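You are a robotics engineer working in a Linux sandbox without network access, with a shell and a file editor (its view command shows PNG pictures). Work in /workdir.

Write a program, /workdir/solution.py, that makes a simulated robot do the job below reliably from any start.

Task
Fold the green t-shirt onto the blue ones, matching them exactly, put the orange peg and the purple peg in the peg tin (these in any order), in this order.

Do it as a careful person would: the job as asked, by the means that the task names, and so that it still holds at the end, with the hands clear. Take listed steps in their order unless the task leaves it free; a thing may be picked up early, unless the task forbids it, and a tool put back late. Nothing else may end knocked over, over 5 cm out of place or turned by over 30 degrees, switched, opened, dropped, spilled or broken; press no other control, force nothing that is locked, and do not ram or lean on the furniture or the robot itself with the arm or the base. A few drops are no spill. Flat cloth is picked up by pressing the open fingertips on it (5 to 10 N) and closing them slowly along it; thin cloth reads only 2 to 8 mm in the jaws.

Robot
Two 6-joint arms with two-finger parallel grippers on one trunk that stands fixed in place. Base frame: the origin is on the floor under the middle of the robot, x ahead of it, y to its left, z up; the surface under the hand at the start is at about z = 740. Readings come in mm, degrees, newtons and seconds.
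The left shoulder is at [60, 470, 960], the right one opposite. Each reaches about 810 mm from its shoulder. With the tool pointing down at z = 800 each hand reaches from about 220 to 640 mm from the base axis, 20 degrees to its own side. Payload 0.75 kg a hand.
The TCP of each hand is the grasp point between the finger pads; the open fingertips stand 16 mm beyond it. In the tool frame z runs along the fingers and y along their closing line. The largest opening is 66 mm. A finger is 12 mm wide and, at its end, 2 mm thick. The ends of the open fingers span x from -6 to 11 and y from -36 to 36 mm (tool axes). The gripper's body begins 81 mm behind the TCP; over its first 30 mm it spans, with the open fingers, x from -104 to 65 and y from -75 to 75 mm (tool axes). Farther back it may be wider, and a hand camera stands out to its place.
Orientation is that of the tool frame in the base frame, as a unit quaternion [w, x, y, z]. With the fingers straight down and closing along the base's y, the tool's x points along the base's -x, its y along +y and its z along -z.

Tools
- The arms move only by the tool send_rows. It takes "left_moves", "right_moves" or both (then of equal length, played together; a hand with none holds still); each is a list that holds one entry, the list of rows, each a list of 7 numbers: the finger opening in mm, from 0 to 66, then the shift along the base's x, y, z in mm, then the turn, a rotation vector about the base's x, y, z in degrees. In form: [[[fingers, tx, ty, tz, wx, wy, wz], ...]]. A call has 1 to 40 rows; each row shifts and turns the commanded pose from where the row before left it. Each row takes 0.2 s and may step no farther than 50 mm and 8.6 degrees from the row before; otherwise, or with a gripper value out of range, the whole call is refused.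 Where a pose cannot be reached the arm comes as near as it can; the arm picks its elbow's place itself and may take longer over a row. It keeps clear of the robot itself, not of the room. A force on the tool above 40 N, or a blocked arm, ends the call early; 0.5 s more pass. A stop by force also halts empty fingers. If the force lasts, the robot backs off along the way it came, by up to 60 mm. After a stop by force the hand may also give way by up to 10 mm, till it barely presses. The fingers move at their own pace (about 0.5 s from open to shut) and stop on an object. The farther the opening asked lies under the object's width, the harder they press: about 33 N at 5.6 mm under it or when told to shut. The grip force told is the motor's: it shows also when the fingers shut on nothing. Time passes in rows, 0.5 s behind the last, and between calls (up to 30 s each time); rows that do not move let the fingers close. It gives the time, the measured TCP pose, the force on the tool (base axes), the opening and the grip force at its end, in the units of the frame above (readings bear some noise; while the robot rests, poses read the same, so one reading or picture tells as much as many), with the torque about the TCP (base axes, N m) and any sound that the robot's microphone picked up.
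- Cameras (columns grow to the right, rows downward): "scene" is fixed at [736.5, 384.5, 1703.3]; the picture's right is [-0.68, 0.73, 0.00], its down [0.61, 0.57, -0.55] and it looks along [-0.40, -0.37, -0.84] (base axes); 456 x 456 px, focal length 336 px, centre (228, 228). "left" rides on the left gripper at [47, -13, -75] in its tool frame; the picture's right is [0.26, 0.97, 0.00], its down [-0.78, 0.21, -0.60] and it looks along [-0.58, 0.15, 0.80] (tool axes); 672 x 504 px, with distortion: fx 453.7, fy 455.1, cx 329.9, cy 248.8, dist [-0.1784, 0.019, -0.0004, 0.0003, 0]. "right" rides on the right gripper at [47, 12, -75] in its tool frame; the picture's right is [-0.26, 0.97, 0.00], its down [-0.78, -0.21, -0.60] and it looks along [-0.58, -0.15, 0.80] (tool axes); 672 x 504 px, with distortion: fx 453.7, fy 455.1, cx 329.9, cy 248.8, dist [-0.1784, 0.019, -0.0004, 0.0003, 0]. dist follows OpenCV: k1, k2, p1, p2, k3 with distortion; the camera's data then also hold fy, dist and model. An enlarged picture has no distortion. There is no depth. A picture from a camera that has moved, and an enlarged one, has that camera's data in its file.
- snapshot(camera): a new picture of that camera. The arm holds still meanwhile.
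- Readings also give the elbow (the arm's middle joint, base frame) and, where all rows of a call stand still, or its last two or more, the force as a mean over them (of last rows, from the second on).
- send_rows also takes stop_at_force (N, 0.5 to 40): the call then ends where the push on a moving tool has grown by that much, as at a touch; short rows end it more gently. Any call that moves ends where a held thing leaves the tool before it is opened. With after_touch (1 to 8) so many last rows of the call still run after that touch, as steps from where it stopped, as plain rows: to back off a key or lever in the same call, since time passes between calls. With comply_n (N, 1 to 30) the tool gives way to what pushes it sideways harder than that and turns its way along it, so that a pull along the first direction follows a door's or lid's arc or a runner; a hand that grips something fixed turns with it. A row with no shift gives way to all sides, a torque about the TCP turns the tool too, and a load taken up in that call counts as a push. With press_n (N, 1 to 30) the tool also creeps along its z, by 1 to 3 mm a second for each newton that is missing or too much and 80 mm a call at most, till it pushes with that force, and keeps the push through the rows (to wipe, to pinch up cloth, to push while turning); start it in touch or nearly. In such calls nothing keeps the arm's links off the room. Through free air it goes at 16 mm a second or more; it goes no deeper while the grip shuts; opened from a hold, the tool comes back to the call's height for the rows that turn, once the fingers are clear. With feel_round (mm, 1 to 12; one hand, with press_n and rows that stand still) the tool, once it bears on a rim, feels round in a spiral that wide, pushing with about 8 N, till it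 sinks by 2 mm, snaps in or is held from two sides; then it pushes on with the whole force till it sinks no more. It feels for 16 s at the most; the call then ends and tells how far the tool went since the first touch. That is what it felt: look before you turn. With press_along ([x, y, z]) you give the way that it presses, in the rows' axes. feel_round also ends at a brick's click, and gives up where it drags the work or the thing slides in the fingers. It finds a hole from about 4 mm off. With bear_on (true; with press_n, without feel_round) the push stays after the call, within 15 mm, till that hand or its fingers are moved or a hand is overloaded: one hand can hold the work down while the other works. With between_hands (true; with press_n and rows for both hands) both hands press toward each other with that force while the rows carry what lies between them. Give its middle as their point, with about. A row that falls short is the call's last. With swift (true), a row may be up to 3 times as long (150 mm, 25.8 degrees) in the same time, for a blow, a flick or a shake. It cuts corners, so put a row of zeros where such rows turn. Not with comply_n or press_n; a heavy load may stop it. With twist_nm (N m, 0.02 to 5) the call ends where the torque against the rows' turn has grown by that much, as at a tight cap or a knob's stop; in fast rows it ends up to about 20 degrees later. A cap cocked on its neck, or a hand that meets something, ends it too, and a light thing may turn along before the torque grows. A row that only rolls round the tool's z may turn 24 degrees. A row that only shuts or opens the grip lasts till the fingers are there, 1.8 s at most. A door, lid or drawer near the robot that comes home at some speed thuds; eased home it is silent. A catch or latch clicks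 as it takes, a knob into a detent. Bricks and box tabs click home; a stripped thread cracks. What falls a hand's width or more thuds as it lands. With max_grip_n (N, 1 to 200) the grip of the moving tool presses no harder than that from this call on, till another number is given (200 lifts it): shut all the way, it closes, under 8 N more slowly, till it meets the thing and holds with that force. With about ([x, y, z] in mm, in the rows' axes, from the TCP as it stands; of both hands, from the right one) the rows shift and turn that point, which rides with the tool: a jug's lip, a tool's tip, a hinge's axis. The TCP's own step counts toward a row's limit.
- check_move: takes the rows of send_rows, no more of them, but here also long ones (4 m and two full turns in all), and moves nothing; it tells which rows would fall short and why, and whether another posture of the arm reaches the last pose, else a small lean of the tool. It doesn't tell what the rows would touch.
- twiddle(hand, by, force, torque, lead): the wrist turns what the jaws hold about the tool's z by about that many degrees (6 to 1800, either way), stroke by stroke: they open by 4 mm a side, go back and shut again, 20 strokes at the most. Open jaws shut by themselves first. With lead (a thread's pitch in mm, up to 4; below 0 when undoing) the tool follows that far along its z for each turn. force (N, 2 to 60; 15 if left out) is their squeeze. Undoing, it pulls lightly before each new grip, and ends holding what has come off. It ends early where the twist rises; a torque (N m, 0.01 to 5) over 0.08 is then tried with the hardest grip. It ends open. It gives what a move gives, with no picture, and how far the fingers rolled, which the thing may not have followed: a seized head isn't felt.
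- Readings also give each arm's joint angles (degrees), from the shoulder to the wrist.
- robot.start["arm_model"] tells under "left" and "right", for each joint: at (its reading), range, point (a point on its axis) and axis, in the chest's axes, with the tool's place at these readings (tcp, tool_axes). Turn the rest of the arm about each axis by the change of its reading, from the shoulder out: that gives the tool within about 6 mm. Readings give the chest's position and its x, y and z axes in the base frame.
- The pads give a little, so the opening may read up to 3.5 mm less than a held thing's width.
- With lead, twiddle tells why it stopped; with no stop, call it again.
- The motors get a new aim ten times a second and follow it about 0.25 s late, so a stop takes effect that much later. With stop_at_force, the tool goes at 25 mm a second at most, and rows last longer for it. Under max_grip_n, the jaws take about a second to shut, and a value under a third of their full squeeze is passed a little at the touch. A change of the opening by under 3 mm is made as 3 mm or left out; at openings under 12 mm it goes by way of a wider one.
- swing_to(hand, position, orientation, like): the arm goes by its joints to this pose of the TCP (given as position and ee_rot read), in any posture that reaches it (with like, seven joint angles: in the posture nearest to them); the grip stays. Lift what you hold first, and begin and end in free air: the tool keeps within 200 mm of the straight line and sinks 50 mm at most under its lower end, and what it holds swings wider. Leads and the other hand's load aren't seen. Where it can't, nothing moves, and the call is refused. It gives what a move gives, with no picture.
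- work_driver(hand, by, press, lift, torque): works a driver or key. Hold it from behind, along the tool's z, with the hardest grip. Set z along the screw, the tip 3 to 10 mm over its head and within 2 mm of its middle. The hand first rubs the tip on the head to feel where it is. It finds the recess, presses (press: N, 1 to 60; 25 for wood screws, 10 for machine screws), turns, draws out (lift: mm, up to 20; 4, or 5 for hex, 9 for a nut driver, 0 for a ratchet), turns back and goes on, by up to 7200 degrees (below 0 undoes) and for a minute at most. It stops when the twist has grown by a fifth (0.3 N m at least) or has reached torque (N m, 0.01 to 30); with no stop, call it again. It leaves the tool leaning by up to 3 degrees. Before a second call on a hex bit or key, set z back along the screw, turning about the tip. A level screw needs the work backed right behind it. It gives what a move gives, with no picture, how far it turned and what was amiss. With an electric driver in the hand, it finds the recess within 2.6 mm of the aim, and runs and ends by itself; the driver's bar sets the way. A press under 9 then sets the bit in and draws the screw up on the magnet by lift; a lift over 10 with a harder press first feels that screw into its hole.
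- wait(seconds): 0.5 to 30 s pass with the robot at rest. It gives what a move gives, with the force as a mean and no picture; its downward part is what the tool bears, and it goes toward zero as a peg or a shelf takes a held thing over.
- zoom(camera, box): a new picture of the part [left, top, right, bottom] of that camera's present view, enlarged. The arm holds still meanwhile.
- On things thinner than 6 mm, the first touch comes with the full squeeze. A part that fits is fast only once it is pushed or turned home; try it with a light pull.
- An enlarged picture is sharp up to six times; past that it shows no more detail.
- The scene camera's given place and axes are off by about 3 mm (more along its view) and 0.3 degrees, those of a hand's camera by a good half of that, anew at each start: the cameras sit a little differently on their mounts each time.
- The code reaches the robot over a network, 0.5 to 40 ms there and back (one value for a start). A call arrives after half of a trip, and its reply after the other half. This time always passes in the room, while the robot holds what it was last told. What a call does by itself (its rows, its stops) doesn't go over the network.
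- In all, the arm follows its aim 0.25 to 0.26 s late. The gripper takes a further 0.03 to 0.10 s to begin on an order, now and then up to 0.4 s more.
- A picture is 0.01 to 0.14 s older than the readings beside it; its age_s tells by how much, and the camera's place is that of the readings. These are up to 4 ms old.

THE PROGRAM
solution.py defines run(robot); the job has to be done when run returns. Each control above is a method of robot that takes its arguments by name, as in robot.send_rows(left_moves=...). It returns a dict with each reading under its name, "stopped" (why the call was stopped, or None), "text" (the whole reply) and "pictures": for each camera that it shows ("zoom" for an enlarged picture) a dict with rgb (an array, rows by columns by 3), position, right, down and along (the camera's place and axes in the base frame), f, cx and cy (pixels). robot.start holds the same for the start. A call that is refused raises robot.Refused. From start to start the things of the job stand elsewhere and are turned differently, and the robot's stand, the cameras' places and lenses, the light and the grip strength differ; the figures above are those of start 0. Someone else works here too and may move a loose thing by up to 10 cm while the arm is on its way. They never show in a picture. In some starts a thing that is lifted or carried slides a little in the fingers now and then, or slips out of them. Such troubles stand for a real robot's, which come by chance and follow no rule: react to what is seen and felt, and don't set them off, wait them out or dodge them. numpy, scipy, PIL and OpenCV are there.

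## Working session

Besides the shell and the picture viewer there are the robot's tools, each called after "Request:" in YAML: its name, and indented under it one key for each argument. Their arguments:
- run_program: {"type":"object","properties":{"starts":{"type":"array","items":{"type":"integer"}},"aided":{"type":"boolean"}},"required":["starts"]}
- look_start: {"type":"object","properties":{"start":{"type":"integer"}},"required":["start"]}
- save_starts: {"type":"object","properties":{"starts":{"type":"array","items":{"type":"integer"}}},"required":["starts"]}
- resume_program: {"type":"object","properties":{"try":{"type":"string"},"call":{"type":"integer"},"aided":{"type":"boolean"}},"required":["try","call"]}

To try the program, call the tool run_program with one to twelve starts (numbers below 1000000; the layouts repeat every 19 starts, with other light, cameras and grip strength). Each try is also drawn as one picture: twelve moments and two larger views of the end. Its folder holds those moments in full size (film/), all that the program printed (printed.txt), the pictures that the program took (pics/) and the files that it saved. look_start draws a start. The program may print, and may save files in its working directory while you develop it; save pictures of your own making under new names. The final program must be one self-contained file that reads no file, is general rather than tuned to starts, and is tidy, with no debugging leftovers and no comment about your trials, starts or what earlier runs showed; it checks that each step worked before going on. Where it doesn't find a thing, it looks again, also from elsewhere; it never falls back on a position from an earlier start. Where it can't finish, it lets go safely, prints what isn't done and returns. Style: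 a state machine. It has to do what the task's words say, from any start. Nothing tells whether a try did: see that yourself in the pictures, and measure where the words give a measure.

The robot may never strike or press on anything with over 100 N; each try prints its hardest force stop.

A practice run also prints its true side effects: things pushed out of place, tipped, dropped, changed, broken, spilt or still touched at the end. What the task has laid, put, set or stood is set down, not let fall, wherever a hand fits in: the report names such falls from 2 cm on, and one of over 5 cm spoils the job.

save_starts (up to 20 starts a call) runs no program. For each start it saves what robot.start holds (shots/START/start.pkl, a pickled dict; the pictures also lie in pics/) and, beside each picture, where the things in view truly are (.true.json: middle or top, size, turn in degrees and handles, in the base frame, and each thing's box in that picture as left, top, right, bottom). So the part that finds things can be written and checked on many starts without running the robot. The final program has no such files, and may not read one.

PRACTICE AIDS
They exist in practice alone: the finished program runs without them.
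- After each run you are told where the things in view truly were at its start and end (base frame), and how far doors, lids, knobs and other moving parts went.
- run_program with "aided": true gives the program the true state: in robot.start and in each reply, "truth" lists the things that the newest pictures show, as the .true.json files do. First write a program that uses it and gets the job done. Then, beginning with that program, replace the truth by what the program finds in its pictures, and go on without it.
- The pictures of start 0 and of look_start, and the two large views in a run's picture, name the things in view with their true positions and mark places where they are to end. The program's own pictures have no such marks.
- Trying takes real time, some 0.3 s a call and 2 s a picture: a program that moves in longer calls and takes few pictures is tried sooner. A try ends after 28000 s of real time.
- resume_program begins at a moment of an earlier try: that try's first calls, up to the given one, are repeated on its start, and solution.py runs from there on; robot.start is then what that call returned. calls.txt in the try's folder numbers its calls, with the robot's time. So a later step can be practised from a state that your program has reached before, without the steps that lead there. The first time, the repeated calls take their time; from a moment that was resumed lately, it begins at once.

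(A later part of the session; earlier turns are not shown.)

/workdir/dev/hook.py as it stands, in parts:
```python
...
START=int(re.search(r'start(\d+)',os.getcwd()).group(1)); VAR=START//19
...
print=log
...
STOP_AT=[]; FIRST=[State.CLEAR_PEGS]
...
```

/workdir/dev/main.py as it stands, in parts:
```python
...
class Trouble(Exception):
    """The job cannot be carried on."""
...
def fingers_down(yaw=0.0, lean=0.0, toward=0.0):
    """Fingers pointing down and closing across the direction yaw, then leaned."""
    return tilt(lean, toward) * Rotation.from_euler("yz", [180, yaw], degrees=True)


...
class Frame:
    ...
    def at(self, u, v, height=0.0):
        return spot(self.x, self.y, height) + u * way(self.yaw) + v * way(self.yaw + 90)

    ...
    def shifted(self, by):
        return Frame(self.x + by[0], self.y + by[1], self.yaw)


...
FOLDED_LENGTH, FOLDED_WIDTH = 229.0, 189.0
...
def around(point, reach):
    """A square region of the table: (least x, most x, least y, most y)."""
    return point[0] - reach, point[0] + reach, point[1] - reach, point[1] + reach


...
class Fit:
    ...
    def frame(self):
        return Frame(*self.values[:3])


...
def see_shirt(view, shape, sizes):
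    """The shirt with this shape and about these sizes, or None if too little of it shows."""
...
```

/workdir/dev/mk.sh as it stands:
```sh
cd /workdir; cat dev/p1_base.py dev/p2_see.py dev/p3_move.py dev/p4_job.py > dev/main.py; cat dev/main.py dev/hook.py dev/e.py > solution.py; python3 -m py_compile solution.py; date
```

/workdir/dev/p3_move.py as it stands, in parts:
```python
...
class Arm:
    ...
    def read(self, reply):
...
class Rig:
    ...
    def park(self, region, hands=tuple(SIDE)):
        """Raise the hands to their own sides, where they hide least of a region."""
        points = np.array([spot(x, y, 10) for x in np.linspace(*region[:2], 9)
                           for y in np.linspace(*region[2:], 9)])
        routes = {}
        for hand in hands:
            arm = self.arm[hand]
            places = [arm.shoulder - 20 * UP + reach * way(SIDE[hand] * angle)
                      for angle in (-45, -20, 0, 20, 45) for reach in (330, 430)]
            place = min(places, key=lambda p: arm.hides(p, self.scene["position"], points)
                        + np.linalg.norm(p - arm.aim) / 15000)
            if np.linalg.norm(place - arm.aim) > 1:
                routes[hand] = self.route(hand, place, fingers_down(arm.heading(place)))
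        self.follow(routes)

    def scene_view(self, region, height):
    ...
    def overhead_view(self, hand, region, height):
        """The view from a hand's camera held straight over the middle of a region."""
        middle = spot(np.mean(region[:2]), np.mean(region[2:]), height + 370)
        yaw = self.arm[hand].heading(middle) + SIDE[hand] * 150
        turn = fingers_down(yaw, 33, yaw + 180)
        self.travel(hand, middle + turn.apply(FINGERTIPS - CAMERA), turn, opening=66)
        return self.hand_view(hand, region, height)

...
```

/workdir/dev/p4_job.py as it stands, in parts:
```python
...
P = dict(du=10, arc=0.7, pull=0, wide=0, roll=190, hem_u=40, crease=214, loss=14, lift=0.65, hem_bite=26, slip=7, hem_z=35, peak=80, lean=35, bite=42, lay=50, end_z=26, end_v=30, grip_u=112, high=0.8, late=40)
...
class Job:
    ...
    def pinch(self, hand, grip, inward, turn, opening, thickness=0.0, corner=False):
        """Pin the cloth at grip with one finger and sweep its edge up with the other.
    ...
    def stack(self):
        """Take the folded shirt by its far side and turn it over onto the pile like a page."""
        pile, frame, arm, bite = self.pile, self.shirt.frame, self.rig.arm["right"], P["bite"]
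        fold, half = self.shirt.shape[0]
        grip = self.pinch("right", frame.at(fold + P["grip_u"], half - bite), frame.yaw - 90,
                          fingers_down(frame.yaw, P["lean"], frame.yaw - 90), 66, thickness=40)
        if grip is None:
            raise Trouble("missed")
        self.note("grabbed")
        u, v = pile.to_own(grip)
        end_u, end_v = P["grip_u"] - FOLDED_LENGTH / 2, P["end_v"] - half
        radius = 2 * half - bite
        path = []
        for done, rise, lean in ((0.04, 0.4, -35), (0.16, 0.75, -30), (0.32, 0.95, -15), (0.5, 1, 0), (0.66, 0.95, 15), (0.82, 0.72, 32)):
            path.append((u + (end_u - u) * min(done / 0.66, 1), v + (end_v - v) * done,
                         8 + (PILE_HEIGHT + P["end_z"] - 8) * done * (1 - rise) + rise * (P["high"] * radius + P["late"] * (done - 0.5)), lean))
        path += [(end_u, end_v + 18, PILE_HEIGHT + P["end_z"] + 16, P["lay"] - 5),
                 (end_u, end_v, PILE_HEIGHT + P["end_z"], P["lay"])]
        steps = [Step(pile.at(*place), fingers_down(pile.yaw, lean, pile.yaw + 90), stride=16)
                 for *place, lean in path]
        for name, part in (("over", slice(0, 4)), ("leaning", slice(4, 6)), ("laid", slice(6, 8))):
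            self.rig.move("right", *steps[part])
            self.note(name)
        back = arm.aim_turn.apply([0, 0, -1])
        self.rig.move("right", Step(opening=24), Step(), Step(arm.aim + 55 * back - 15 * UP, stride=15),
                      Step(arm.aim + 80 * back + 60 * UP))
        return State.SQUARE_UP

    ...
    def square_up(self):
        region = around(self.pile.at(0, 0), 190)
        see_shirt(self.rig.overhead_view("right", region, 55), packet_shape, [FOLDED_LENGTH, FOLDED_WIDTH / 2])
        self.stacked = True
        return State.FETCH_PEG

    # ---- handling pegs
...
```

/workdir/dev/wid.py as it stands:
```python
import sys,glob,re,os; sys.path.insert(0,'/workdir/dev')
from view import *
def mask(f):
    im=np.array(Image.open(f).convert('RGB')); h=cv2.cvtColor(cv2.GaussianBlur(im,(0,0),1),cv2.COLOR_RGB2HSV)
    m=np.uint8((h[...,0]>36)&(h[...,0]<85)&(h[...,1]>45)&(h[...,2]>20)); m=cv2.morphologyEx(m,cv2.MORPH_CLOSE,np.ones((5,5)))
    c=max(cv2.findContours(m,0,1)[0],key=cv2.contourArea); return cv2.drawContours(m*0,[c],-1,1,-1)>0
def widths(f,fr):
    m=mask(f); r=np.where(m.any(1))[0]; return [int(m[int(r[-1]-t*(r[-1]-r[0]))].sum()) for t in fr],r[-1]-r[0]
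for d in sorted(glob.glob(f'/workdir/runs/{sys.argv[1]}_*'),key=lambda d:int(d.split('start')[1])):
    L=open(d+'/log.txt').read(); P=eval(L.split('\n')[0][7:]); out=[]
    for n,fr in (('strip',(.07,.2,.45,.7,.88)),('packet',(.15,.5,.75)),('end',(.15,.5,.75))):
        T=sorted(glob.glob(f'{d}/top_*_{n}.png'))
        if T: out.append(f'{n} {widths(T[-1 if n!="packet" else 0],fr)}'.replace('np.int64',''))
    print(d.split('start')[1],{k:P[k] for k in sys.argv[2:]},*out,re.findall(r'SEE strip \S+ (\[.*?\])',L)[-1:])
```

```bash
cd /workdir; python3 dev/wid.py 024 arc pull wide; cat dev/seq.py; python3 dev/seq.py 024 - 220x8 one_side strip
```

```text
1 {'arc': 0.7, 'pull': 0, 'wide': 0} strip ([191, 174, 172, 168, 169], (437)) ['[ 89. 432.  85.]']
14 {'arc': 0.7, 'pull': 0, 'wide': 0} strip ([214, 209, 196, 195, 194], (444)) ['[111. 426.  99.]']
20 {'arc': 1.0, 'pull': 0, 'wide': 0} strip ([265, 263, 167, 167, 174], (426)) ['[127. 428.  92.]']
33 {'arc': 1.0, 'pull': 0, 'wide': 0} strip ([208, 268, 187, 180, 182], (453)) ['[126. 430.  89.]']
39 {'arc': 0.7, 'pull': 30, 'wide': 0} strip ([197, 275, 162, 166, 181], (426)) ['[134. 428.  93.]']
52 {'arc': 0.7, 'pull': 30, 'wide': 0} strip ([193, 278, 176, 177, 188], (439)) ['[134. 428.  94.]']
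58 {'arc': 1.0, 'pull': 25, 'wide': 0} strip ([245, 287, 165, 160, 169], (414)) ['[162. 431.  86.]']
71 {'arc': 1.0, 'pull': 25, 'wide': 0} strip ([199, 276, 190, 175, 183], (422)) ['[139. 424. 102.]']
77 {'arc': 1.0, 'pull': 0, 'wide': 25} strip ([194, 258, 148, 155, 160], (438)) ['[105. 433.  82.]']
90 {'arc': 1.0, 'pull': 0, 'wide': 25} strip ([204, 251, 185, 165, 157], (444)) ['[127. 432.  85.]']
96 {'arc': 0.5, 'pull': 20, 'wide': 0} strip ([149, 154, 135, 178, 181], (433)) ['[ 81. 425. 101.]']
109 {'arc': 0.5, 'pull': 20, 'wide': 0} strip ([103, 190, 184, 182, 190], (457)) ['[102. 425. 101.]']
"""python3 dev/seq.py RUN starts(comma or -) width name[:index] ...  -> pics/v.png"""
import sys,glob,os,re; sys.path.insert(0,'/workdir/dev')
from view import *
n=sys.argv[1]; runs=sorted(glob.glob(f'/workdir/runs/{n}_*'),key=lambda d:int(re.search(r'start(\d+)',d).group(1)))
if sys.argv[2]!='-': runs=[d for d in runs if re.search(r'start(\d+)',d).group(1) in sys.argv[2].split(',')]
w,_,cols=sys.argv[3].partition('x'); fs=[]
for d in runs:
    T=sorted(glob.glob(d+'/top_*.png'))
    for a in sys.argv[4:]:
        name,_,i=a.partition(':'); c=[t for t in T if t.endswith('_'+name+'.png')]
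        try: im=np.array(Image.open(c[int(i or 0)]).convert('RGB'))
        except IndexError: im=np.zeros((9,10,3),np.uint8)
        if name in('packet','strip','one_side'):
            g=(im[...,1].astype(int)>im[...,0]*1.15)&(im[...,1].astype(int)>im[...,2]*1.15); P=np.argwhere(g)
            if len(P):
                c=np.median(P,0).astype(int); h=170 if name=='packet' else 260; im=np.pad(im,((h,h),(h,h),(0,0)))[c[0]:c[0]+2*h,c[1]:c[1]+2*h]
        im=cv2.resize(im,(int(w),int(w)),interpolation=cv2.INTER_AREA)
        if a==sys.argv[4]: cv2.putText(im,re.search(r'start(\d+)',d).group(1),(3,16),0,.55,(0,0,0),2)
        fs.append(im)
sheet(fs,'/workdir/pics/v.png',w=int(w),n=int(cols or len(sys.argv)-4))
```

View /workdir/pics/v.png

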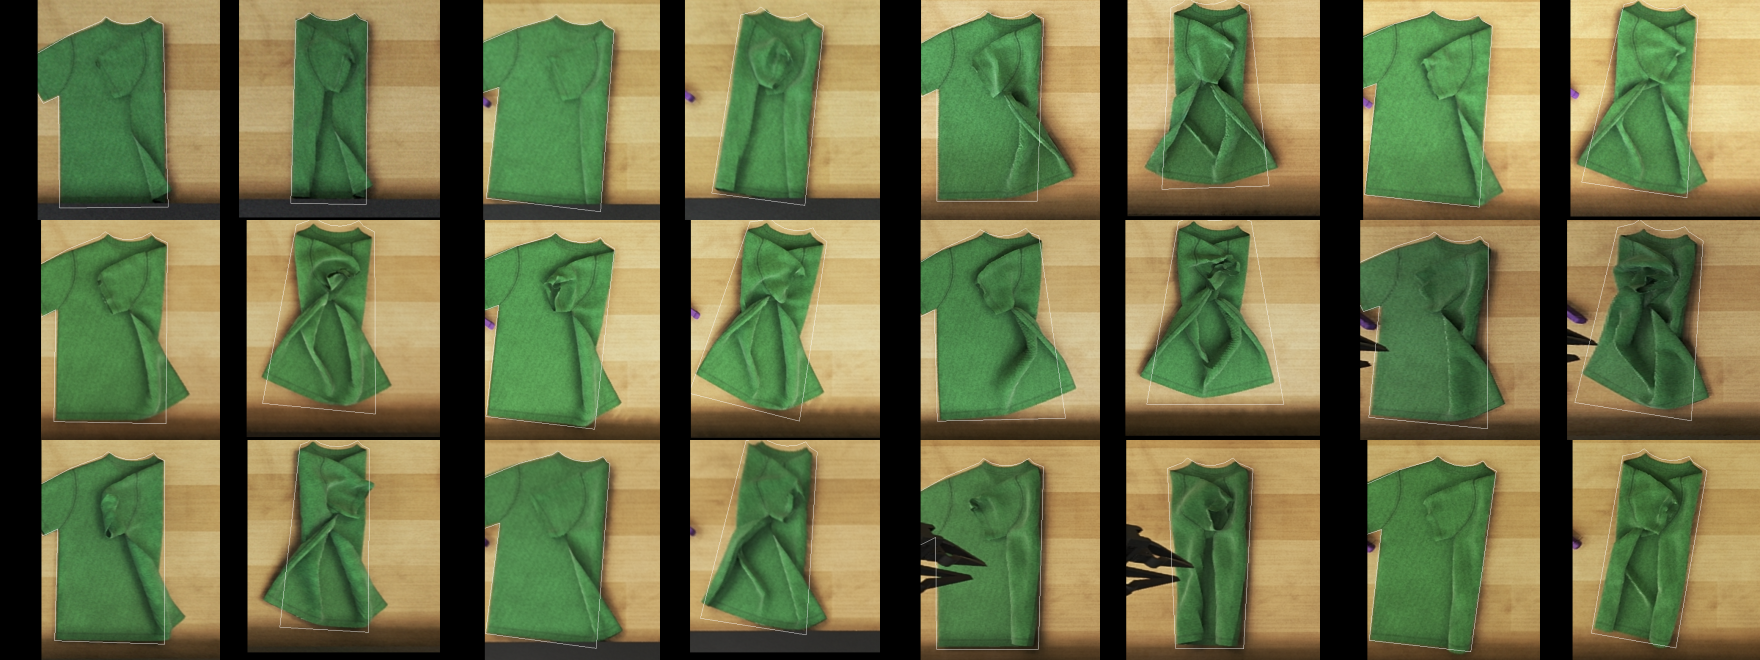

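```bash
cd /workdir; python3 dev/seq.py 024 1,14,96,109 420x4 one_side strip; grep -h "SEE \(one_side\|strip\|open\)" runs/024_start{1,14,96,109}/log.txt
```

```text
   4.0 SEE open (195,-12,-0.1)  share 1.00 | true hem [193, -187, 742] [193, 146, 742] neck [627, -20, 742] top 748
  31.7 SEE one_side (195,-18,0.5) [166. 264. 167.] share 0.98 | true hem [229, -130, 752] [197, 140, 742] neck [625, -21, 742] top 769
  48.6 SEE strip (192,-12,-0.9) [ 89. 432.  85.] share 0.97 | true hem [230, -127, 752] [204, 39, 747] neck [628, -29, 742] top 769
   3.2 SEE open (217,-25,-6.1)  share 1.00 | true hem [195, -197, 742] [230, 134, 742] neck [645, -77, 742] top 748
  16.7 SEE open (212,30,-6.1)  share 1.00 | true hem [200, -146, 742] [226, 185, 742] neck [640, -23, 742] top 747
  40.0 SEE one_side (213,28,-6.8) [166. 264. 167.] share 1.00 | true hem [204, -71, 747] [230, 185, 742] neck [640, -28, 742] top 766
  57.2 SEE strip (214,27,-7.6) [111. 426.  99.] share 1.00 | true hem [206, -67, 747] [228, 85, 748] neck [638, -43, 742] top 767
   2.4 SEE open (194,-25,-0.1)  share 1.00 | true hem [193, -187, 742] [193, 146, 742] neck [627, -20, 742] top 748
  18.2 SEE open (211,-0,-0.4)  share 1.00 | true hem [211, -162, 742] [211, 171, 742] neck [643, 3, 742] top 748
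  40.3 SEE one_side (211,-4,0.2) [166. 264. 167.] share 1.00 | true hem [225, -55, 746] [213, 168, 742] neck [641, 7, 742] top 767
  56.7 SEE strip (215,3,-0.3) [ 81. 425. 101.] share 1.00 | true hem [228, -47, 746] [237, 58, 747] neck [643, 6, 742] top 772
   2.6 SEE open (212,-26,-6.0)  share 1.00 | true hem [195, -197, 742] [230, 134, 742] neck [645, -77, 742] top 748
  16.6 SEE open (212,33,-5.9)  share 1.00 | true hem [203, -142, 742] [229, 189, 742] neck [642, -17, 742] top 747
  38.5 SEE one_side (213,30,-6.4) [166. 264. 167.] share 0.98 | true hem [220, -26, 746] [232, 190, 742] neck [643, -21, 742] top 767
  55.4 SEE strip (225,55,-9.9) [102. 425. 101.] share 0.95 | true hem [227, -11, 746] [250, 93, 756] neck [643, -24, 742] top 769
```

View /workdir/pics/v.png

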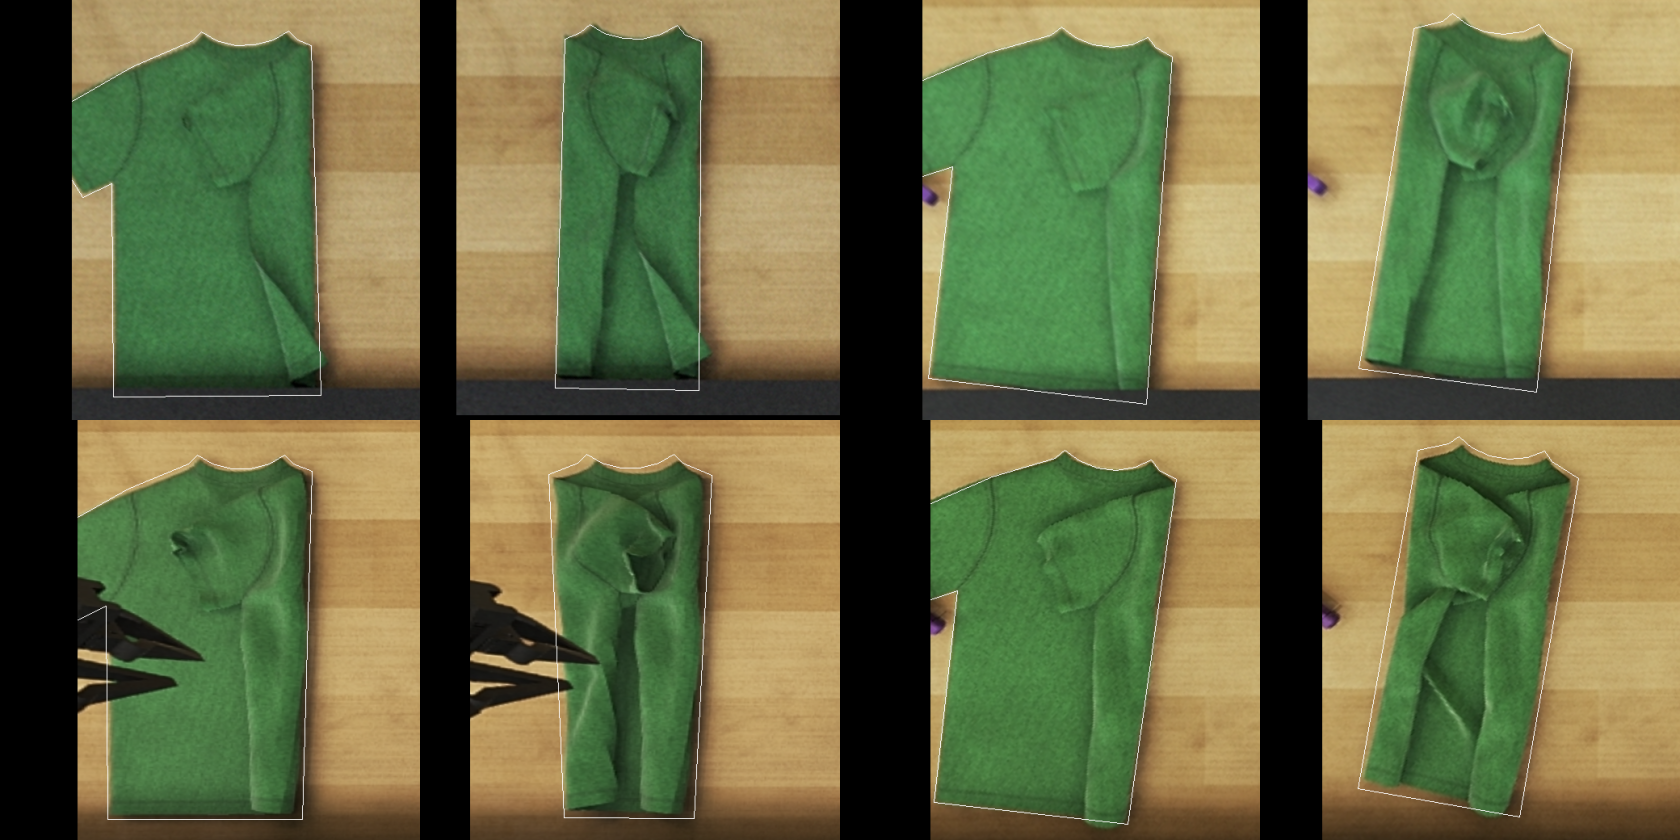

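```bash
cd /workdir
python3 - <<'E'
import re
p='/workdir/dev/p4_job.py'; s=open(p).read()
s=s.replace('''        pile, frame, arm, bite = self.pile, self.shirt.frame, self.rig.arm["right"], P["bite"]
        fold, half = self.shirt.shape[0]
        grip = self.pinch("right", frame.at(fold + P["grip_u"], half - bite), frame.yaw - 90,
                          fingers_down(frame.yaw, P["lean"], frame.yaw - 90), 66, thickness=40)
        if grip is None:
            raise Trouble("missed")
''','''        frame, arm, bite = self.shirt.frame, self.rig.arm["right"], P["bite"]
        fold, half = self.shirt.shape[0]
        aim = frame.at(fold + P["grip_u"], half - bite)
        grip = self.pinch("right", aim, frame.yaw - 90,
                          fingers_down(frame.yaw, P["lean"], frame.yaw - 90), 66, thickness=40)
        if grip is None:
            raise Trouble("missed")
        pile = self.pile.shifted(grip - aim)
''')
s=s.replace('''        region = around(self.pile.at(0, 0), 190)
        see_shirt(self.rig.overhead_view("right", region, 55), packet_shape, [FOLDED_LENGTH, FOLDED_WIDTH / 2])
''','''        region = around(self.pile.at(0, 0), 190)
        see_shirt(self.rig.overhead_view("right", region, 55), packet_shape, [FOLDED_LENGTH, FOLDED_WIDTH / 2])
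        self.rig.park(region)
        see_shirt(self.rig.scene_view(region, 60), packet_shape, [FOLDED_LENGTH, FOLDED_WIDTH / 2])
''')
s=s.replace('slip=7','slip=5')
open(p,'w').write(s)
p='/workdir/dev/p3_move.py'; s=open(p).read()
s=s.replace('np.linalg.norm(p - arm.aim) / 15000','np.linalg.norm(p - arm.aim) / 50000')
open(p,'w').write(s)
E
cat > dev/e.py <<'E'
def setup():
    STOP_AT.append('FETCH_PEG')
    V=[dict(arc=.6),dict(arc=.5),dict(arc=.4),dict(arc=.6,pull=-12),dict(arc=.5,pull=-12),dict(arc=.55,du=0)]
    L=[115,117,118,119,120,121,122,123,126,127,128,129]
    P.update(V[L.index(START)%6] if START in L else {})
E
sh dev/mk.sh; python3 dev/fake.py 1 | tail -5; grep -c . /tmp/x_start1/log.txt; grep '!!' /tmp/x_start1/log.txt | head; tail -3 /tmp/x_start1/log.txt; python3 -c "print([k%19 for k in [115,117,118,119,120,121,122,123,126,127,128,129]])"
```

```text
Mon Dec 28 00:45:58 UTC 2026
76
 130.3   park<square_up r tip=[ 364. -774.  940.] e=[-0.  0.  0.] Fz=-0 w=66.0 
 130.3 SEE end None
 130.3 TROUBLE dev stop
[1, 3, 4, 5, 6, 7, 8, 9, 12, 13, 14, 15]
```

Request:
run_program:
  starts: [115,117,118,119,120,121,122,123,126,127,128,129]
  aided: true

```text
start 115: the program ran to its end; ended at 154 s after 85 calls; force stops 0; side effects: none; picture: runs/025_start115/film.png
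truly, at the start (base frame, mm): green t-shirt middle [424.0, -20.0, 742.0], its own corners (two of the hem, then the upper outer ends) [[193.0, -187.0, 742.0], [193.0, 146.0, 742.0], [539.0, 232.0, 743.0], [538.0, -272.0, 743.0]], the middle of its top edge [627.0, -20.0, 742.0], 100% lying open; orange peg middle [334.0, 308.0, 748.0], turned -90.0 degrees; wash tin top [569.0, -369.0, 744.0], turned -101.0 degrees; purple peg middle [605.0, 288.0, 748.0], turned -101.0 degrees; folded blue t-shirt middle [307.0, -436.0, 771.0], turned -89.0 degrees; folded blue t-shirt middle [305.0, -433.0, 750.0], turned -91.0 degrees; peg tin middle [569.0, -369.0, 762.0], turned -101.0 degrees
truly, at the end (base frame, mm): green t-shirt middle [324.0, -347.0, 777.0], its own corners (two of the hem, then the upper outer ends) [[406.0, -291.0, 749.0], [370.0, -438.0, 806.0], [318.0, -327.0, 754.0], [354.0, -287.0, 763.0]], the middle of its top edge [404.0, -259.0, 742.0], 27% lying open; orange peg middle [334.0, 308.0, 748.0], turned -90.0 degrees; wash tin top [569.0, -369.0, 744.0], turned -101.0 degrees; purple peg middle [605.0, 288.0, 748.0], turned -101.0 degrees; folded blue t-shirt middle [307.0, -436.0, 771.0], turned -89.0 degrees; folded blue t-shirt middle [305.0, -433.0, 750.0], turned -91.0 degrees; peg tin middle [569.0, -369.0, 762.0], turned -101.0 degrees

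start 117: the program ran to its end; ended at 198 s after 114 calls; force stops 0; side effects: wash tee is still touched; picture: runs/025_start117/film.png
truly, at the start (base frame, mm): green t-shirt middle [417.0, -95.0, 742.0], its own corners (two of the hem, then the upper outer ends) [[182.0, -257.0, 742.0], [189.0, 76.0, 742.0], [537.0, 155.0, 743.0], [527.0, -350.0, 743.0]], the middle of its top edge [620.0, -99.0, 742.0], 100% lying open; orange peg middle [329.0, 299.0, 748.0], turned -3.0 degrees
truly, at the end (base frame, mm): green t-shirt middle [260.0, -561.0, 796.0], its own corners (two of the hem, then the upper outer ends) [[362.0, -528.0, 787.0], [301.0, -668.0, 787.0], [316.0, -517.0, 801.0], [271.0, -589.0, 791.0]], the middle of its top edge [369.0, -589.0, 783.0], 26% lying open; orange peg middle [329.0, 299.0, 748.0], turned -3.0 degrees; purple peg middle [275.0, 421.0, 748.0], turned -175.0 degrees

start 118: the program ran to its end; ended at 125 s after 81 calls; force stops 0; side effects: none; picture: runs/025_start118/film.png
truly, at the start (base frame, mm): green t-shirt middle [463.0, -70.0, 742.0], its own corners (two of the hem, then the upper outer ends) [[231.0, -237.0, 742.0], [232.0, 96.0, 742.0], [578.0, 182.0, 743.0], [578.0, -323.0, 743.0]], the middle of its top edge [666.0, -70.0, 742.0], 100% lying open; orange peg middle [350.0, 393.0, 748.0], turned -53.0 degrees; purple peg middle [288.0, 246.0, 748.0], turned 154.0 degrees
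truly, at the end (base frame, mm): green t-shirt middle [353.0, -266.0, 754.0], its own corners (two of the hem, then the upper outer ends) [[440.0, -311.0, 747.0], [473.0, -198.0, 754.0], [364.0, -320.0, 759.0], [365.0, -237.0, 752.0]], the middle of its top edge [452.0, -267.0, 742.0], 25% lying open; orange peg middle [350.0, 393.0, 748.0], turned -53.0 degrees; purple peg middle [288.0, 246.0, 748.0], turned 154.0 degrees; folded blue t-shirt middle [358.0, -477.0, 750.0], turned -90.0 degrees; folded blue t-shirt middle [359.0, -481.0, 771.0], turned -87.0 degrees; peg tin middle [620.0, -400.0, 762.0], turned -95.0 degrees

start 119: the program ran to its end; ended at 180 s after 109 calls; force stops 0; side effects: none; picture: runs/025_start119/film.png
truly, at the start (base frame, mm): green t-shirt middle [413.0, -120.0, 742.0], its own corners (two of the hem, then the upper outer ends) [[181.0, -287.0, 742.0], [182.0, 46.0, 742.0], [528.0, 132.0, 743.0], [528.0, -373.0, 743.0]], the middle of its top edge [616.0, -120.0, 742.0], 100% lying open; orange peg middle [336.0, 382.0, 748.0], turned -137.0 degrees; wash tin top [509.0, -520.0, 744.0], turned -89.0 degrees; purple peg middle [229.0, 132.0, 748.0], turned -179.0 degrees; folded blue t-shirt middle [299.0, -535.0, 771.0], turned -96.0 degrees; folded blue t-shirt middle [297.0, -537.0, 750.0], turned -98.0 degrees; peg tin middle [509.0, -520.0, 762.0], turned -89.0 degrees
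truly, at the end (base frame, mm): green t-shirt middle [307.0, -451.0, 776.0], its own corners (two of the hem, then the upper outer ends) [[378.0, -446.0, 766.0], [314.0, -552.0, 788.0], [307.0, -419.0, 761.0], [359.0, -397.0, 768.0]], the middle of its top edge [410.0, -364.0, 742.0], 27% lying open; orange peg middle [336.0, 382.0, 748.0], turned -137.0 degrees; wash tin top [509.0, -520.0, 744.0], turned -89.0 degrees; purple peg middle [286.0, 241.0, 748.0], turned -177.0 degrees; folded blue t-shirt middle [299.0, -542.0, 771.0], turned -94.0 degrees; folded blue t-shirt middle [297.0, -540.0, 750.0], turned -97.0 degrees; peg tin middle [509.0, -520.0, 762.0], turned -89.0 degrees

start 120: the program ran to its end; ended at 198 s after 119 calls; force stops 0; side effects: none; picture: runs/025_start120/film.png
truly, at the start (base frame, mm): green t-shirt middle [463.0, -120.0, 742.0], its own corners (two of the hem, then the upper outer ends) [[231.0, -287.0, 742.0], [232.0, 46.0, 742.0], [578.0, 132.0, 743.0], [578.0, -373.0, 743.0]], the middle of its top edge [666.0, -120.0, 742.0], 100% lying open; orange peg middle [288.0, 130.0, 748.0], turned 6.0 degrees; wash tin top [663.0, -448.0, 744.0], turned -58.0 degrees; purple peg middle [430.0, 161.0, 748.0], turned -80.0 degrees; folded blue t-shirt middle [345.0, -565.0, 771.0], turned -92.0 degrees
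truly, at the end (base frame, mm): green t-shirt middle [374.0, -488.0, 775.0], its own corners (two of the hem, then the upper outer ends) [[475.0, -473.0, 758.0], [422.0, -614.0, 803.0], [378.0, -439.0, 754.0], [408.0, -438.0, 761.0]], the middle of its top edge [453.0, -361.0, 742.0], 31% lying open; orange peg middle [308.0, 244.0, 748.0], turned 6.0 degrees; wash tin top [663.0, -448.0, 744.0], turned -58.0 degrees; purple peg middle [418.0, 332.0, 748.0], turned -81.0 degrees; folded blue t-shirt middle [344.0, -574.0, 771.0], turned -91.0 degrees; folded blue t-shirt middle [343.0, -569.0, 750.0], turned -94.0 degrees; peg tin middle [663.0, -448.0, 762.0], turned -58.0 degrees

start 121: the program ran to its end; ended at 136 s after 75 calls; force stops 0; side effects: none; picture: runs/025_start121/film.png
truly, at the start (base frame, mm): green t-shirt middle [435.0, -7.0, 742.0], its own corners (two of the hem, then the upper outer ends) [[203.0, -172.0, 742.0], [205.0, 161.0, 742.0], [551.0, 244.0, 743.0], [549.0, -260.0, 743.0]], the middle of its top edge [638.0, -8.0, 742.0], 100% lying open; orange peg middle [250.0, 306.0, 748.0], turned -179.0 degrees; wash tin top [619.0, -385.0, 744.0], turned -119.0 degrees; purple peg middle [396.0, 241.0, 748.0], turned -29.0 degrees; folded blue t-shirt middle [299.0, -388.0, 771.0], turned -86.0 degrees; folded blue t-shirt middle [300.0, -382.0, 750.0], turned -89.0 degrees
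truly, at the end (base frame, mm): green t-shirt middle [318.0, -305.0, 774.0], its own corners (two of the hem, then the upper outer ends) [[408.0, -263.0, 752.0], [384.0, -451.0, 793.0], [315.0, -265.0, 750.0], [339.0, -254.0, 760.0]], the middle of its top edge [394.0, -183.0, 742.0], 31% lying open; orange peg middle [250.0, 306.0, 748.0], turned -179.0 degrees; wash tin top [619.0, -385.0, 744.0], turned -119.0 degrees; purple peg middle [396.0, 241.0, 748.0], turned -29.0 degrees; folded blue t-shirt middle [300.0, -395.0, 771.0], turned -86.0 degrees; folded blue t-shirt middle [300.0, -388.0, 750.0], turned -88.0 degrees; peg tin middle [619.0, -385.0, 762.0], turned -119.0 degrees

start 122: the program ran to its end; ended at 139 s after 85 calls; force stops 0; side effects: none; picture: runs/025_start122/film.png
truly, at the start (base frame, mm): green t-shirt middle [413.0, -20.0, 742.0], its own corners (two of the hem, then the upper outer ends) [[181.0, -187.0, 742.0], [182.0, 146.0, 742.0], [528.0, 232.0, 743.0], [528.0, -273.0, 743.0]], the middle of its top edge [616.0, -20.0, 742.0], 100% lying open; orange peg middle [311.0, 220.0, 748.0], turned 22.0 degrees; wash tin top [560.0, -358.0, 744.0], turned -89.0 degrees; purple peg middle [409.0, 325.0, 748.0], turned -80.0 degrees; folded blue t-shirt middle [304.0, -436.0, 771.0], turned -93.0 degrees; peg tin middle [560.0, -358.0, 762.0], turned -89.0 degrees; folded blue t-shirt middle [303.0, -436.0, 750.0], turned -96.0 degrees
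truly, at the end (base frame, mm): green t-shirt middle [305.0, -452.0, 794.0], its own corners (two of the hem, then the upper outer ends) [[412.0, -381.0, 787.0], [410.0, -528.0, 794.0], [334.0, -407.0, 787.0], [317.0, -475.0, 790.0]], the middle of its top edge [405.0, -447.0, 790.0], 29% lying open; orange peg middle [311.0, 220.0, 748.0], turned 22.0 degrees; wash tin top [560.0, -360.0, 744.0], turned -89.0 degrees; purple peg middle [409.0, 325.0, 748.0], turned -80.0 degrees; folded blue t-shirt middle [304.0, -436.0, 771.0], turned -93.0 degrees; folded blue t-shirt middle [303.0, -436.0, 750.0], turned -96.0 degrees; peg tin middle [560.0, -360.0, 762.0], turned -89.0 degrees

start 123: the program ran to its end; ended at 149 s after 85 calls; force stops 0; side effects: none; picture: runs/025_start123/film.png
truly, at the start (base frame, mm): green t-shirt middle [440.0, -43.0, 742.0], its own corners (two of the hem, then the upper outer ends) [[214.0, -217.0, 742.0], [203.0, 116.0, 742.0], [547.0, 213.0, 743.0], [562.0, -291.0, 742.0]], the middle of its top edge [643.0, -36.0, 742.0], 100% lying open; orange peg middle [298.0, 201.0, 748.0], turned 174.0 degrees; wash tin top [655.0, -368.0, 744.0], turned -78.0 degrees; purple peg middle [581.0, 346.0, 748.0], turned 45.0 degrees; folded blue t-shirt middle [343.0, -493.0, 771.0], turned -91.0 degrees; folded blue t-shirt middle [341.0, -492.0, 750.0], turned -94.0 degrees; peg tin middle [655.0, -368.0, 762.0], turned -78.0 degrees
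truly, at the end (base frame, mm): green t-shirt middle [348.0, -471.0, 791.0], its own corners (two of the hem, then the upper outer ends) [[453.0, -402.0, 788.0], [419.0, -546.0, 791.0], [383.0, -418.0, 787.0], [375.0, -499.0, 790.0]], the middle of its top edge [457.0, -471.0, 788.0], 30% lying open; orange peg middle [298.0, 201.0, 748.0], turned 174.0 degrees; wash tin top [655.0, -368.0, 744.0], turned -78.0 degrees; purple peg middle [581.0, 346.0, 748.0], turned 45.0 degrees; folded blue t-shirt middle [343.0, -493.0, 771.0], turned -91.0 degrees; folded blue t-shirt middle [341.0, -492.0, 750.0], turned -94.0 degrees

start 126: the program ran to its end; ended at 175 s after 105 calls; force stops 0; side effects: none; picture: runs/025_start126/film.png
truly, at the start (base frame, mm): green t-shirt middle [413.0, -20.0, 742.0], its own corners (two of the hem, then the upper outer ends) [[182.0, -187.0, 742.0], [182.0, 146.0, 742.0], [528.0, 232.0, 743.0], [528.0, -272.0, 743.0]], the middle of its top edge [616.0, -20.0, 742.0], 100% lying open; orange peg middle [284.0, 188.0, 748.0], turned 148.0 degrees; wash tin top [559.0, -361.0, 744.0], turned -90.0 degrees; purple peg middle [538.0, 329.0, 748.0], turned 50.0 degrees; folded blue t-shirt middle [295.0, -390.0, 771.0], turned -89.0 degrees; folded blue t-shirt middle [293.0, -387.0, 750.0], turned -92.0 degrees; peg tin middle [559.0, -361.0, 762.0], turned -90.0 degrees
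truly, at the end (base frame, mm): green t-shirt middle [295.0, -386.0, 796.0], its own corners (two of the hem, then the upper outer ends) [[399.0, -337.0, 787.0], [387.0, -451.0, 787.0], [324.0, -335.0, 787.0], [313.0, -409.0, 790.0]], the middle of its top edge [400.0, -386.0, 792.0], 27% lying open; orange peg middle [314.0, 268.0, 748.0], turned 147.0 degrees; wash tin top [560.0, -370.0, 744.0], turned -89.0 degrees; purple peg middle [538.0, 329.0, 748.0], turned 50.0 degrees; folded blue t-shirt middle [295.0, -390.0, 771.0], turned -89.0 degrees; folded blue t-shirt middle [293.0, -387.0, 750.0], turned -92.0 degrees; peg tin middle [560.0, -370.0, 762.0], turned -89.0 degrees

start 127: the program ran to its end; ended at 221 s after 135 calls; force stops 0; side effects: none; picture: runs/025_start127/film.png
truly, at the start (base frame, mm): green t-shirt middle [485.0, -169.0, 742.0], its own corners (two of the hem, then the upper outer ends) [[250.0, -330.0, 742.0], [257.0, 3.0, 742.0], [606.0, 81.0, 743.0], [594.0, -424.0, 743.0]], the middle of its top edge [688.0, -174.0, 742.0], 100% lying open; orange peg middle [401.0, 99.0, 748.0], turned 128.0 degrees; wash tin top [652.0, -477.0, 744.0], turned -83.0 degrees; purple peg middle [359.0, 218.0, 748.0], turned -62.0 degrees; folded blue t-shirt middle [358.0, -564.0, 771.0], turned -89.0 degrees; folded blue t-shirt middle [357.0, -561.0, 750.0], turned -91.0 degrees
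truly, at the end (base frame, mm): green t-shirt middle [355.0, -572.0, 790.0], its own corners (two of the hem, then the upper outer ends) [[454.0, -433.0, 756.0], [452.0, -659.0, 785.0], [377.0, -531.0, 786.0], [368.0, -619.0, 793.0]], the middle of its top edge [460.0, -559.0, 789.0], 32% lying open; orange peg middle [423.0, 331.0, 748.0], turned 129.0 degrees; wash tin top [652.0, -477.0, 744.0], turned -83.0 degrees; purple peg middle [301.0, 276.0, 748.0], turned -61.0 degrees; folded blue t-shirt middle [358.0, -564.0, 771.0], turned -89.0 degrees; folded blue t-shirt middle [357.0, -561.0, 750.0], turned -91.0 degrees; peg tin middle [652.0, -477.0, 762.0], turned -83.0 degrees

start 128: the program ran to its end; ended at 193 s after 109 calls; force stops 0; side effects: none; picture: runs/025_start128/film.png
truly, at the start (base frame, mm): green t-shirt middle [443.0, -56.0, 742.0], its own corners (two of the hem, then the upper outer ends) [[195.0, -197.0, 742.0], [230.0, 134.0, 742.0], [584.0, 183.0, 743.0], [531.0, -319.0, 743.0]], the middle of its top edge [645.0, -77.0, 742.0], 100% lying open; orange peg middle [288.0, 283.0, 748.0], turned 65.0 degrees; wash tin top [522.0, -514.0, 744.0], turned -69.0 degrees; purple peg middle [469.0, 214.0, 748.0], turned -121.0 degrees; folded blue t-shirt middle [305.0, -519.0, 771.0], turned -84.0 degrees; folded blue t-shirt middle [305.0, -512.0, 750.0], turned -87.0 degrees; peg tin middle [522.0, -514.0, 762.0], turned -69.0 degrees
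truly, at the end (base frame, mm): green t-shirt middle [301.0, -523.0, 794.0], its own corners (two of the hem, then the upper outer ends) [[400.0, -417.0, 793.0], [373.0, -582.0, 794.0], [312.0, -480.0, 786.0], [330.0, -545.0, 790.0]], the middle of its top edge [411.0, -515.0, 785.0], 30% lying open; orange peg middle [288.0, 283.0, 748.0], turned 65.0 degrees; wash tin top [522.0, -514.0, 744.0], turned -69.0 degrees; purple peg middle [446.0, 297.0, 748.0], turned -120.0 degrees; peg tin middle [522.0, -514.0, 762.0], turned -69.0 degrees; folded blue t-shirt middle [305.0, -519.0, 771.0], turned -84.0 degrees; folded blue t-shirt middle [305.0, -512.0, 750.0], turned -87.0 degrees

start 129: the program ran to its end; ended at 175 s after 102 calls; force stops 0; side effects: none; picture: runs/025_start129/film.png
truly, at the start (base frame, mm): green t-shirt middle [413.0, -120.0, 742.0], its own corners (two of the hem, then the upper outer ends) [[181.0, -287.0, 742.0], [182.0, 46.0, 742.0], [528.0, 132.0, 743.0], [528.0, -373.0, 743.0]], the middle of its top edge [616.0, -120.0, 742.0], 100% lying open; orange peg middle [354.0, 138.0, 748.0], turned -2.0 degrees; wash tin top [532.0, -481.0, 744.0], turned -78.0 degrees; purple peg middle [423.0, 241.0, 748.0], turned -148.0 degrees; folded blue t-shirt middle [295.0, -513.0, 771.0], turned -93.0 degrees; folded blue t-shirt middle [293.0, -513.0, 750.0], turned -96.0 degrees; peg tin middle [532.0, -481.0, 762.0], turned -78.0 degrees
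truly, at the end (base frame, mm): green t-shirt middle [321.0, -418.0, 774.0], its own corners (two of the hem, then the upper outer ends) [[419.0, -388.0, 754.0], [371.0, -554.0, 791.0], [318.0, -386.0, 754.0], [342.0, -361.0, 769.0]], the middle of its top edge [413.0, -331.0, 742.0], 29% lying open; orange peg middle [306.0, 242.0, 748.0], turned -2.0 degrees; wash tin top [532.0, -481.0, 744.0], turned -78.0 degrees; purple peg middle [423.0, 241.0, 748.0], turned -148.0 degrees; folded blue t-shirt middle [295.0, -513.0, 771.0], turned -93.0 degrees; folded blue t-shirt middle [293.0, -513.0, 750.0], turned -96.0 degrees; peg tin middle [532.0, -481.0, 762.0], turned -78.0 degrees
```

```bash
cd /workdir; python3 dev/wid.py 025 arc pull du; python3 dev/seq.py 025 115,117,118,119,120,121 190x9 strip packet packet:-1 grabbed over leaning laid end end:1; grep -h TROUBLE runs/025_*/log.txt
```

```text
115 {'arc': 0.6, 'pull': 0, 'du': 10} strip ([169, 169, 169, 169, 172], (445)) packet ([190, 191, 190], (216)) end ([140, 213, 249], (203)) ['[ 88. 431.  87.]']
117 {'arc': 0.5, 'pull': 0, 'du': 10} strip ([173, 168, 165, 166, 166], (409)) packet ([185, 201, 205], (221)) end ([152, 215, 157], (209)) ['[ 85. 432.  84.]']
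118 {'arc': 0.4, 'pull': 0, 'du': 10} strip ([178, 170, 168, 171, 173], (460)) packet ([211, 208, 202], (217)) ['[ 87. 430.  89.]']
119 {'arc': 0.6, 'pull': -12, 'du': 10} strip ([174, 170, 166, 165, 159], (453)) packet ([178, 199, 202], (244)) end ([187, 220, 98], (239)) ['[ 89. 433.  82.]']
120 {'arc': 0.5, 'pull': -12, 'du': 10} strip ([188, 188, 185, 181, 181], (460)) packet ([207, 207, 208], (216)) end ([223, 247, 158], (233)) ['[ 99. 428.  94.]']
121 {'arc': 0.55, 'pull': 0, 'du': 0} strip ([193, 190, 183, 178, 173], (454)) packet ([195, 212, 200], (224)) end ([161, 240, 245], (221)) ['[101. 430.  89.]']
122 {'arc': 0.6, 'pull': 0, 'du': 10} strip ([195, 186, 187, 186, 186], (456)) packet ([215, 223, 218], (216)) end ([23, 105, 224], (312)) ['[ 99. 427.  96.]']
123 {'arc': 0.5, 'pull': 0, 'du': 10} strip ([183, 183, 183, 183, 188], (452)) packet ([201, 213, 198], (234)) end ([120, 166, 225], (324)) ['[ 94. 427.  97.]']
126 {'arc': 0.4, 'pull': 0, 'du': 10} strip ([174, 174, 175, 177, 183], (441)) packet ([195, 210, 211], (218)) end ([188, 207, 203], (224)) ['[ 91. 427.  95.]']
127 {'arc': 0.6, 'pull': -12, 'du': 10} strip ([202, 194, 186, 187, 185], (455)) packet ([204, 225, 217], (221)) end ([129, 231, 236], (217)) ['[104. 427.  97.]']
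128 {'arc': 0.5, 'pull': -12, 'du': 10} strip ([202, 198, 185, 179, 176], (466)) packet ([198, 218, 204], (243)) end ([137, 228, 205], (231)) ['[102. 431.  87.]']
129 {'arc': 0.55, 'pull': 0, 'du': 0} strip ([202, 198, 191, 185, 180], (452)) packet ([204, 214, 200], (218)) end ([164, 260, 195], (210)) ['[106. 428.  94.]']
 153.9 TROUBLE dev stop
 198.1 TROUBLE dev stop
 125.2 TROUBLE missed
 180.1 TROUBLE dev stop
 198.4 TROUBLE dev stop
 135.6 TROUBLE dev stop
 138.9 TROUBLE dev stop
 149.3 TROUBLE dev stop
 175.3 TROUBLE dev stop
 220.7 TROUBLE dev stop
 192.5 TROUBLE dev stop
 174.7 TROUBLE dev stop
```

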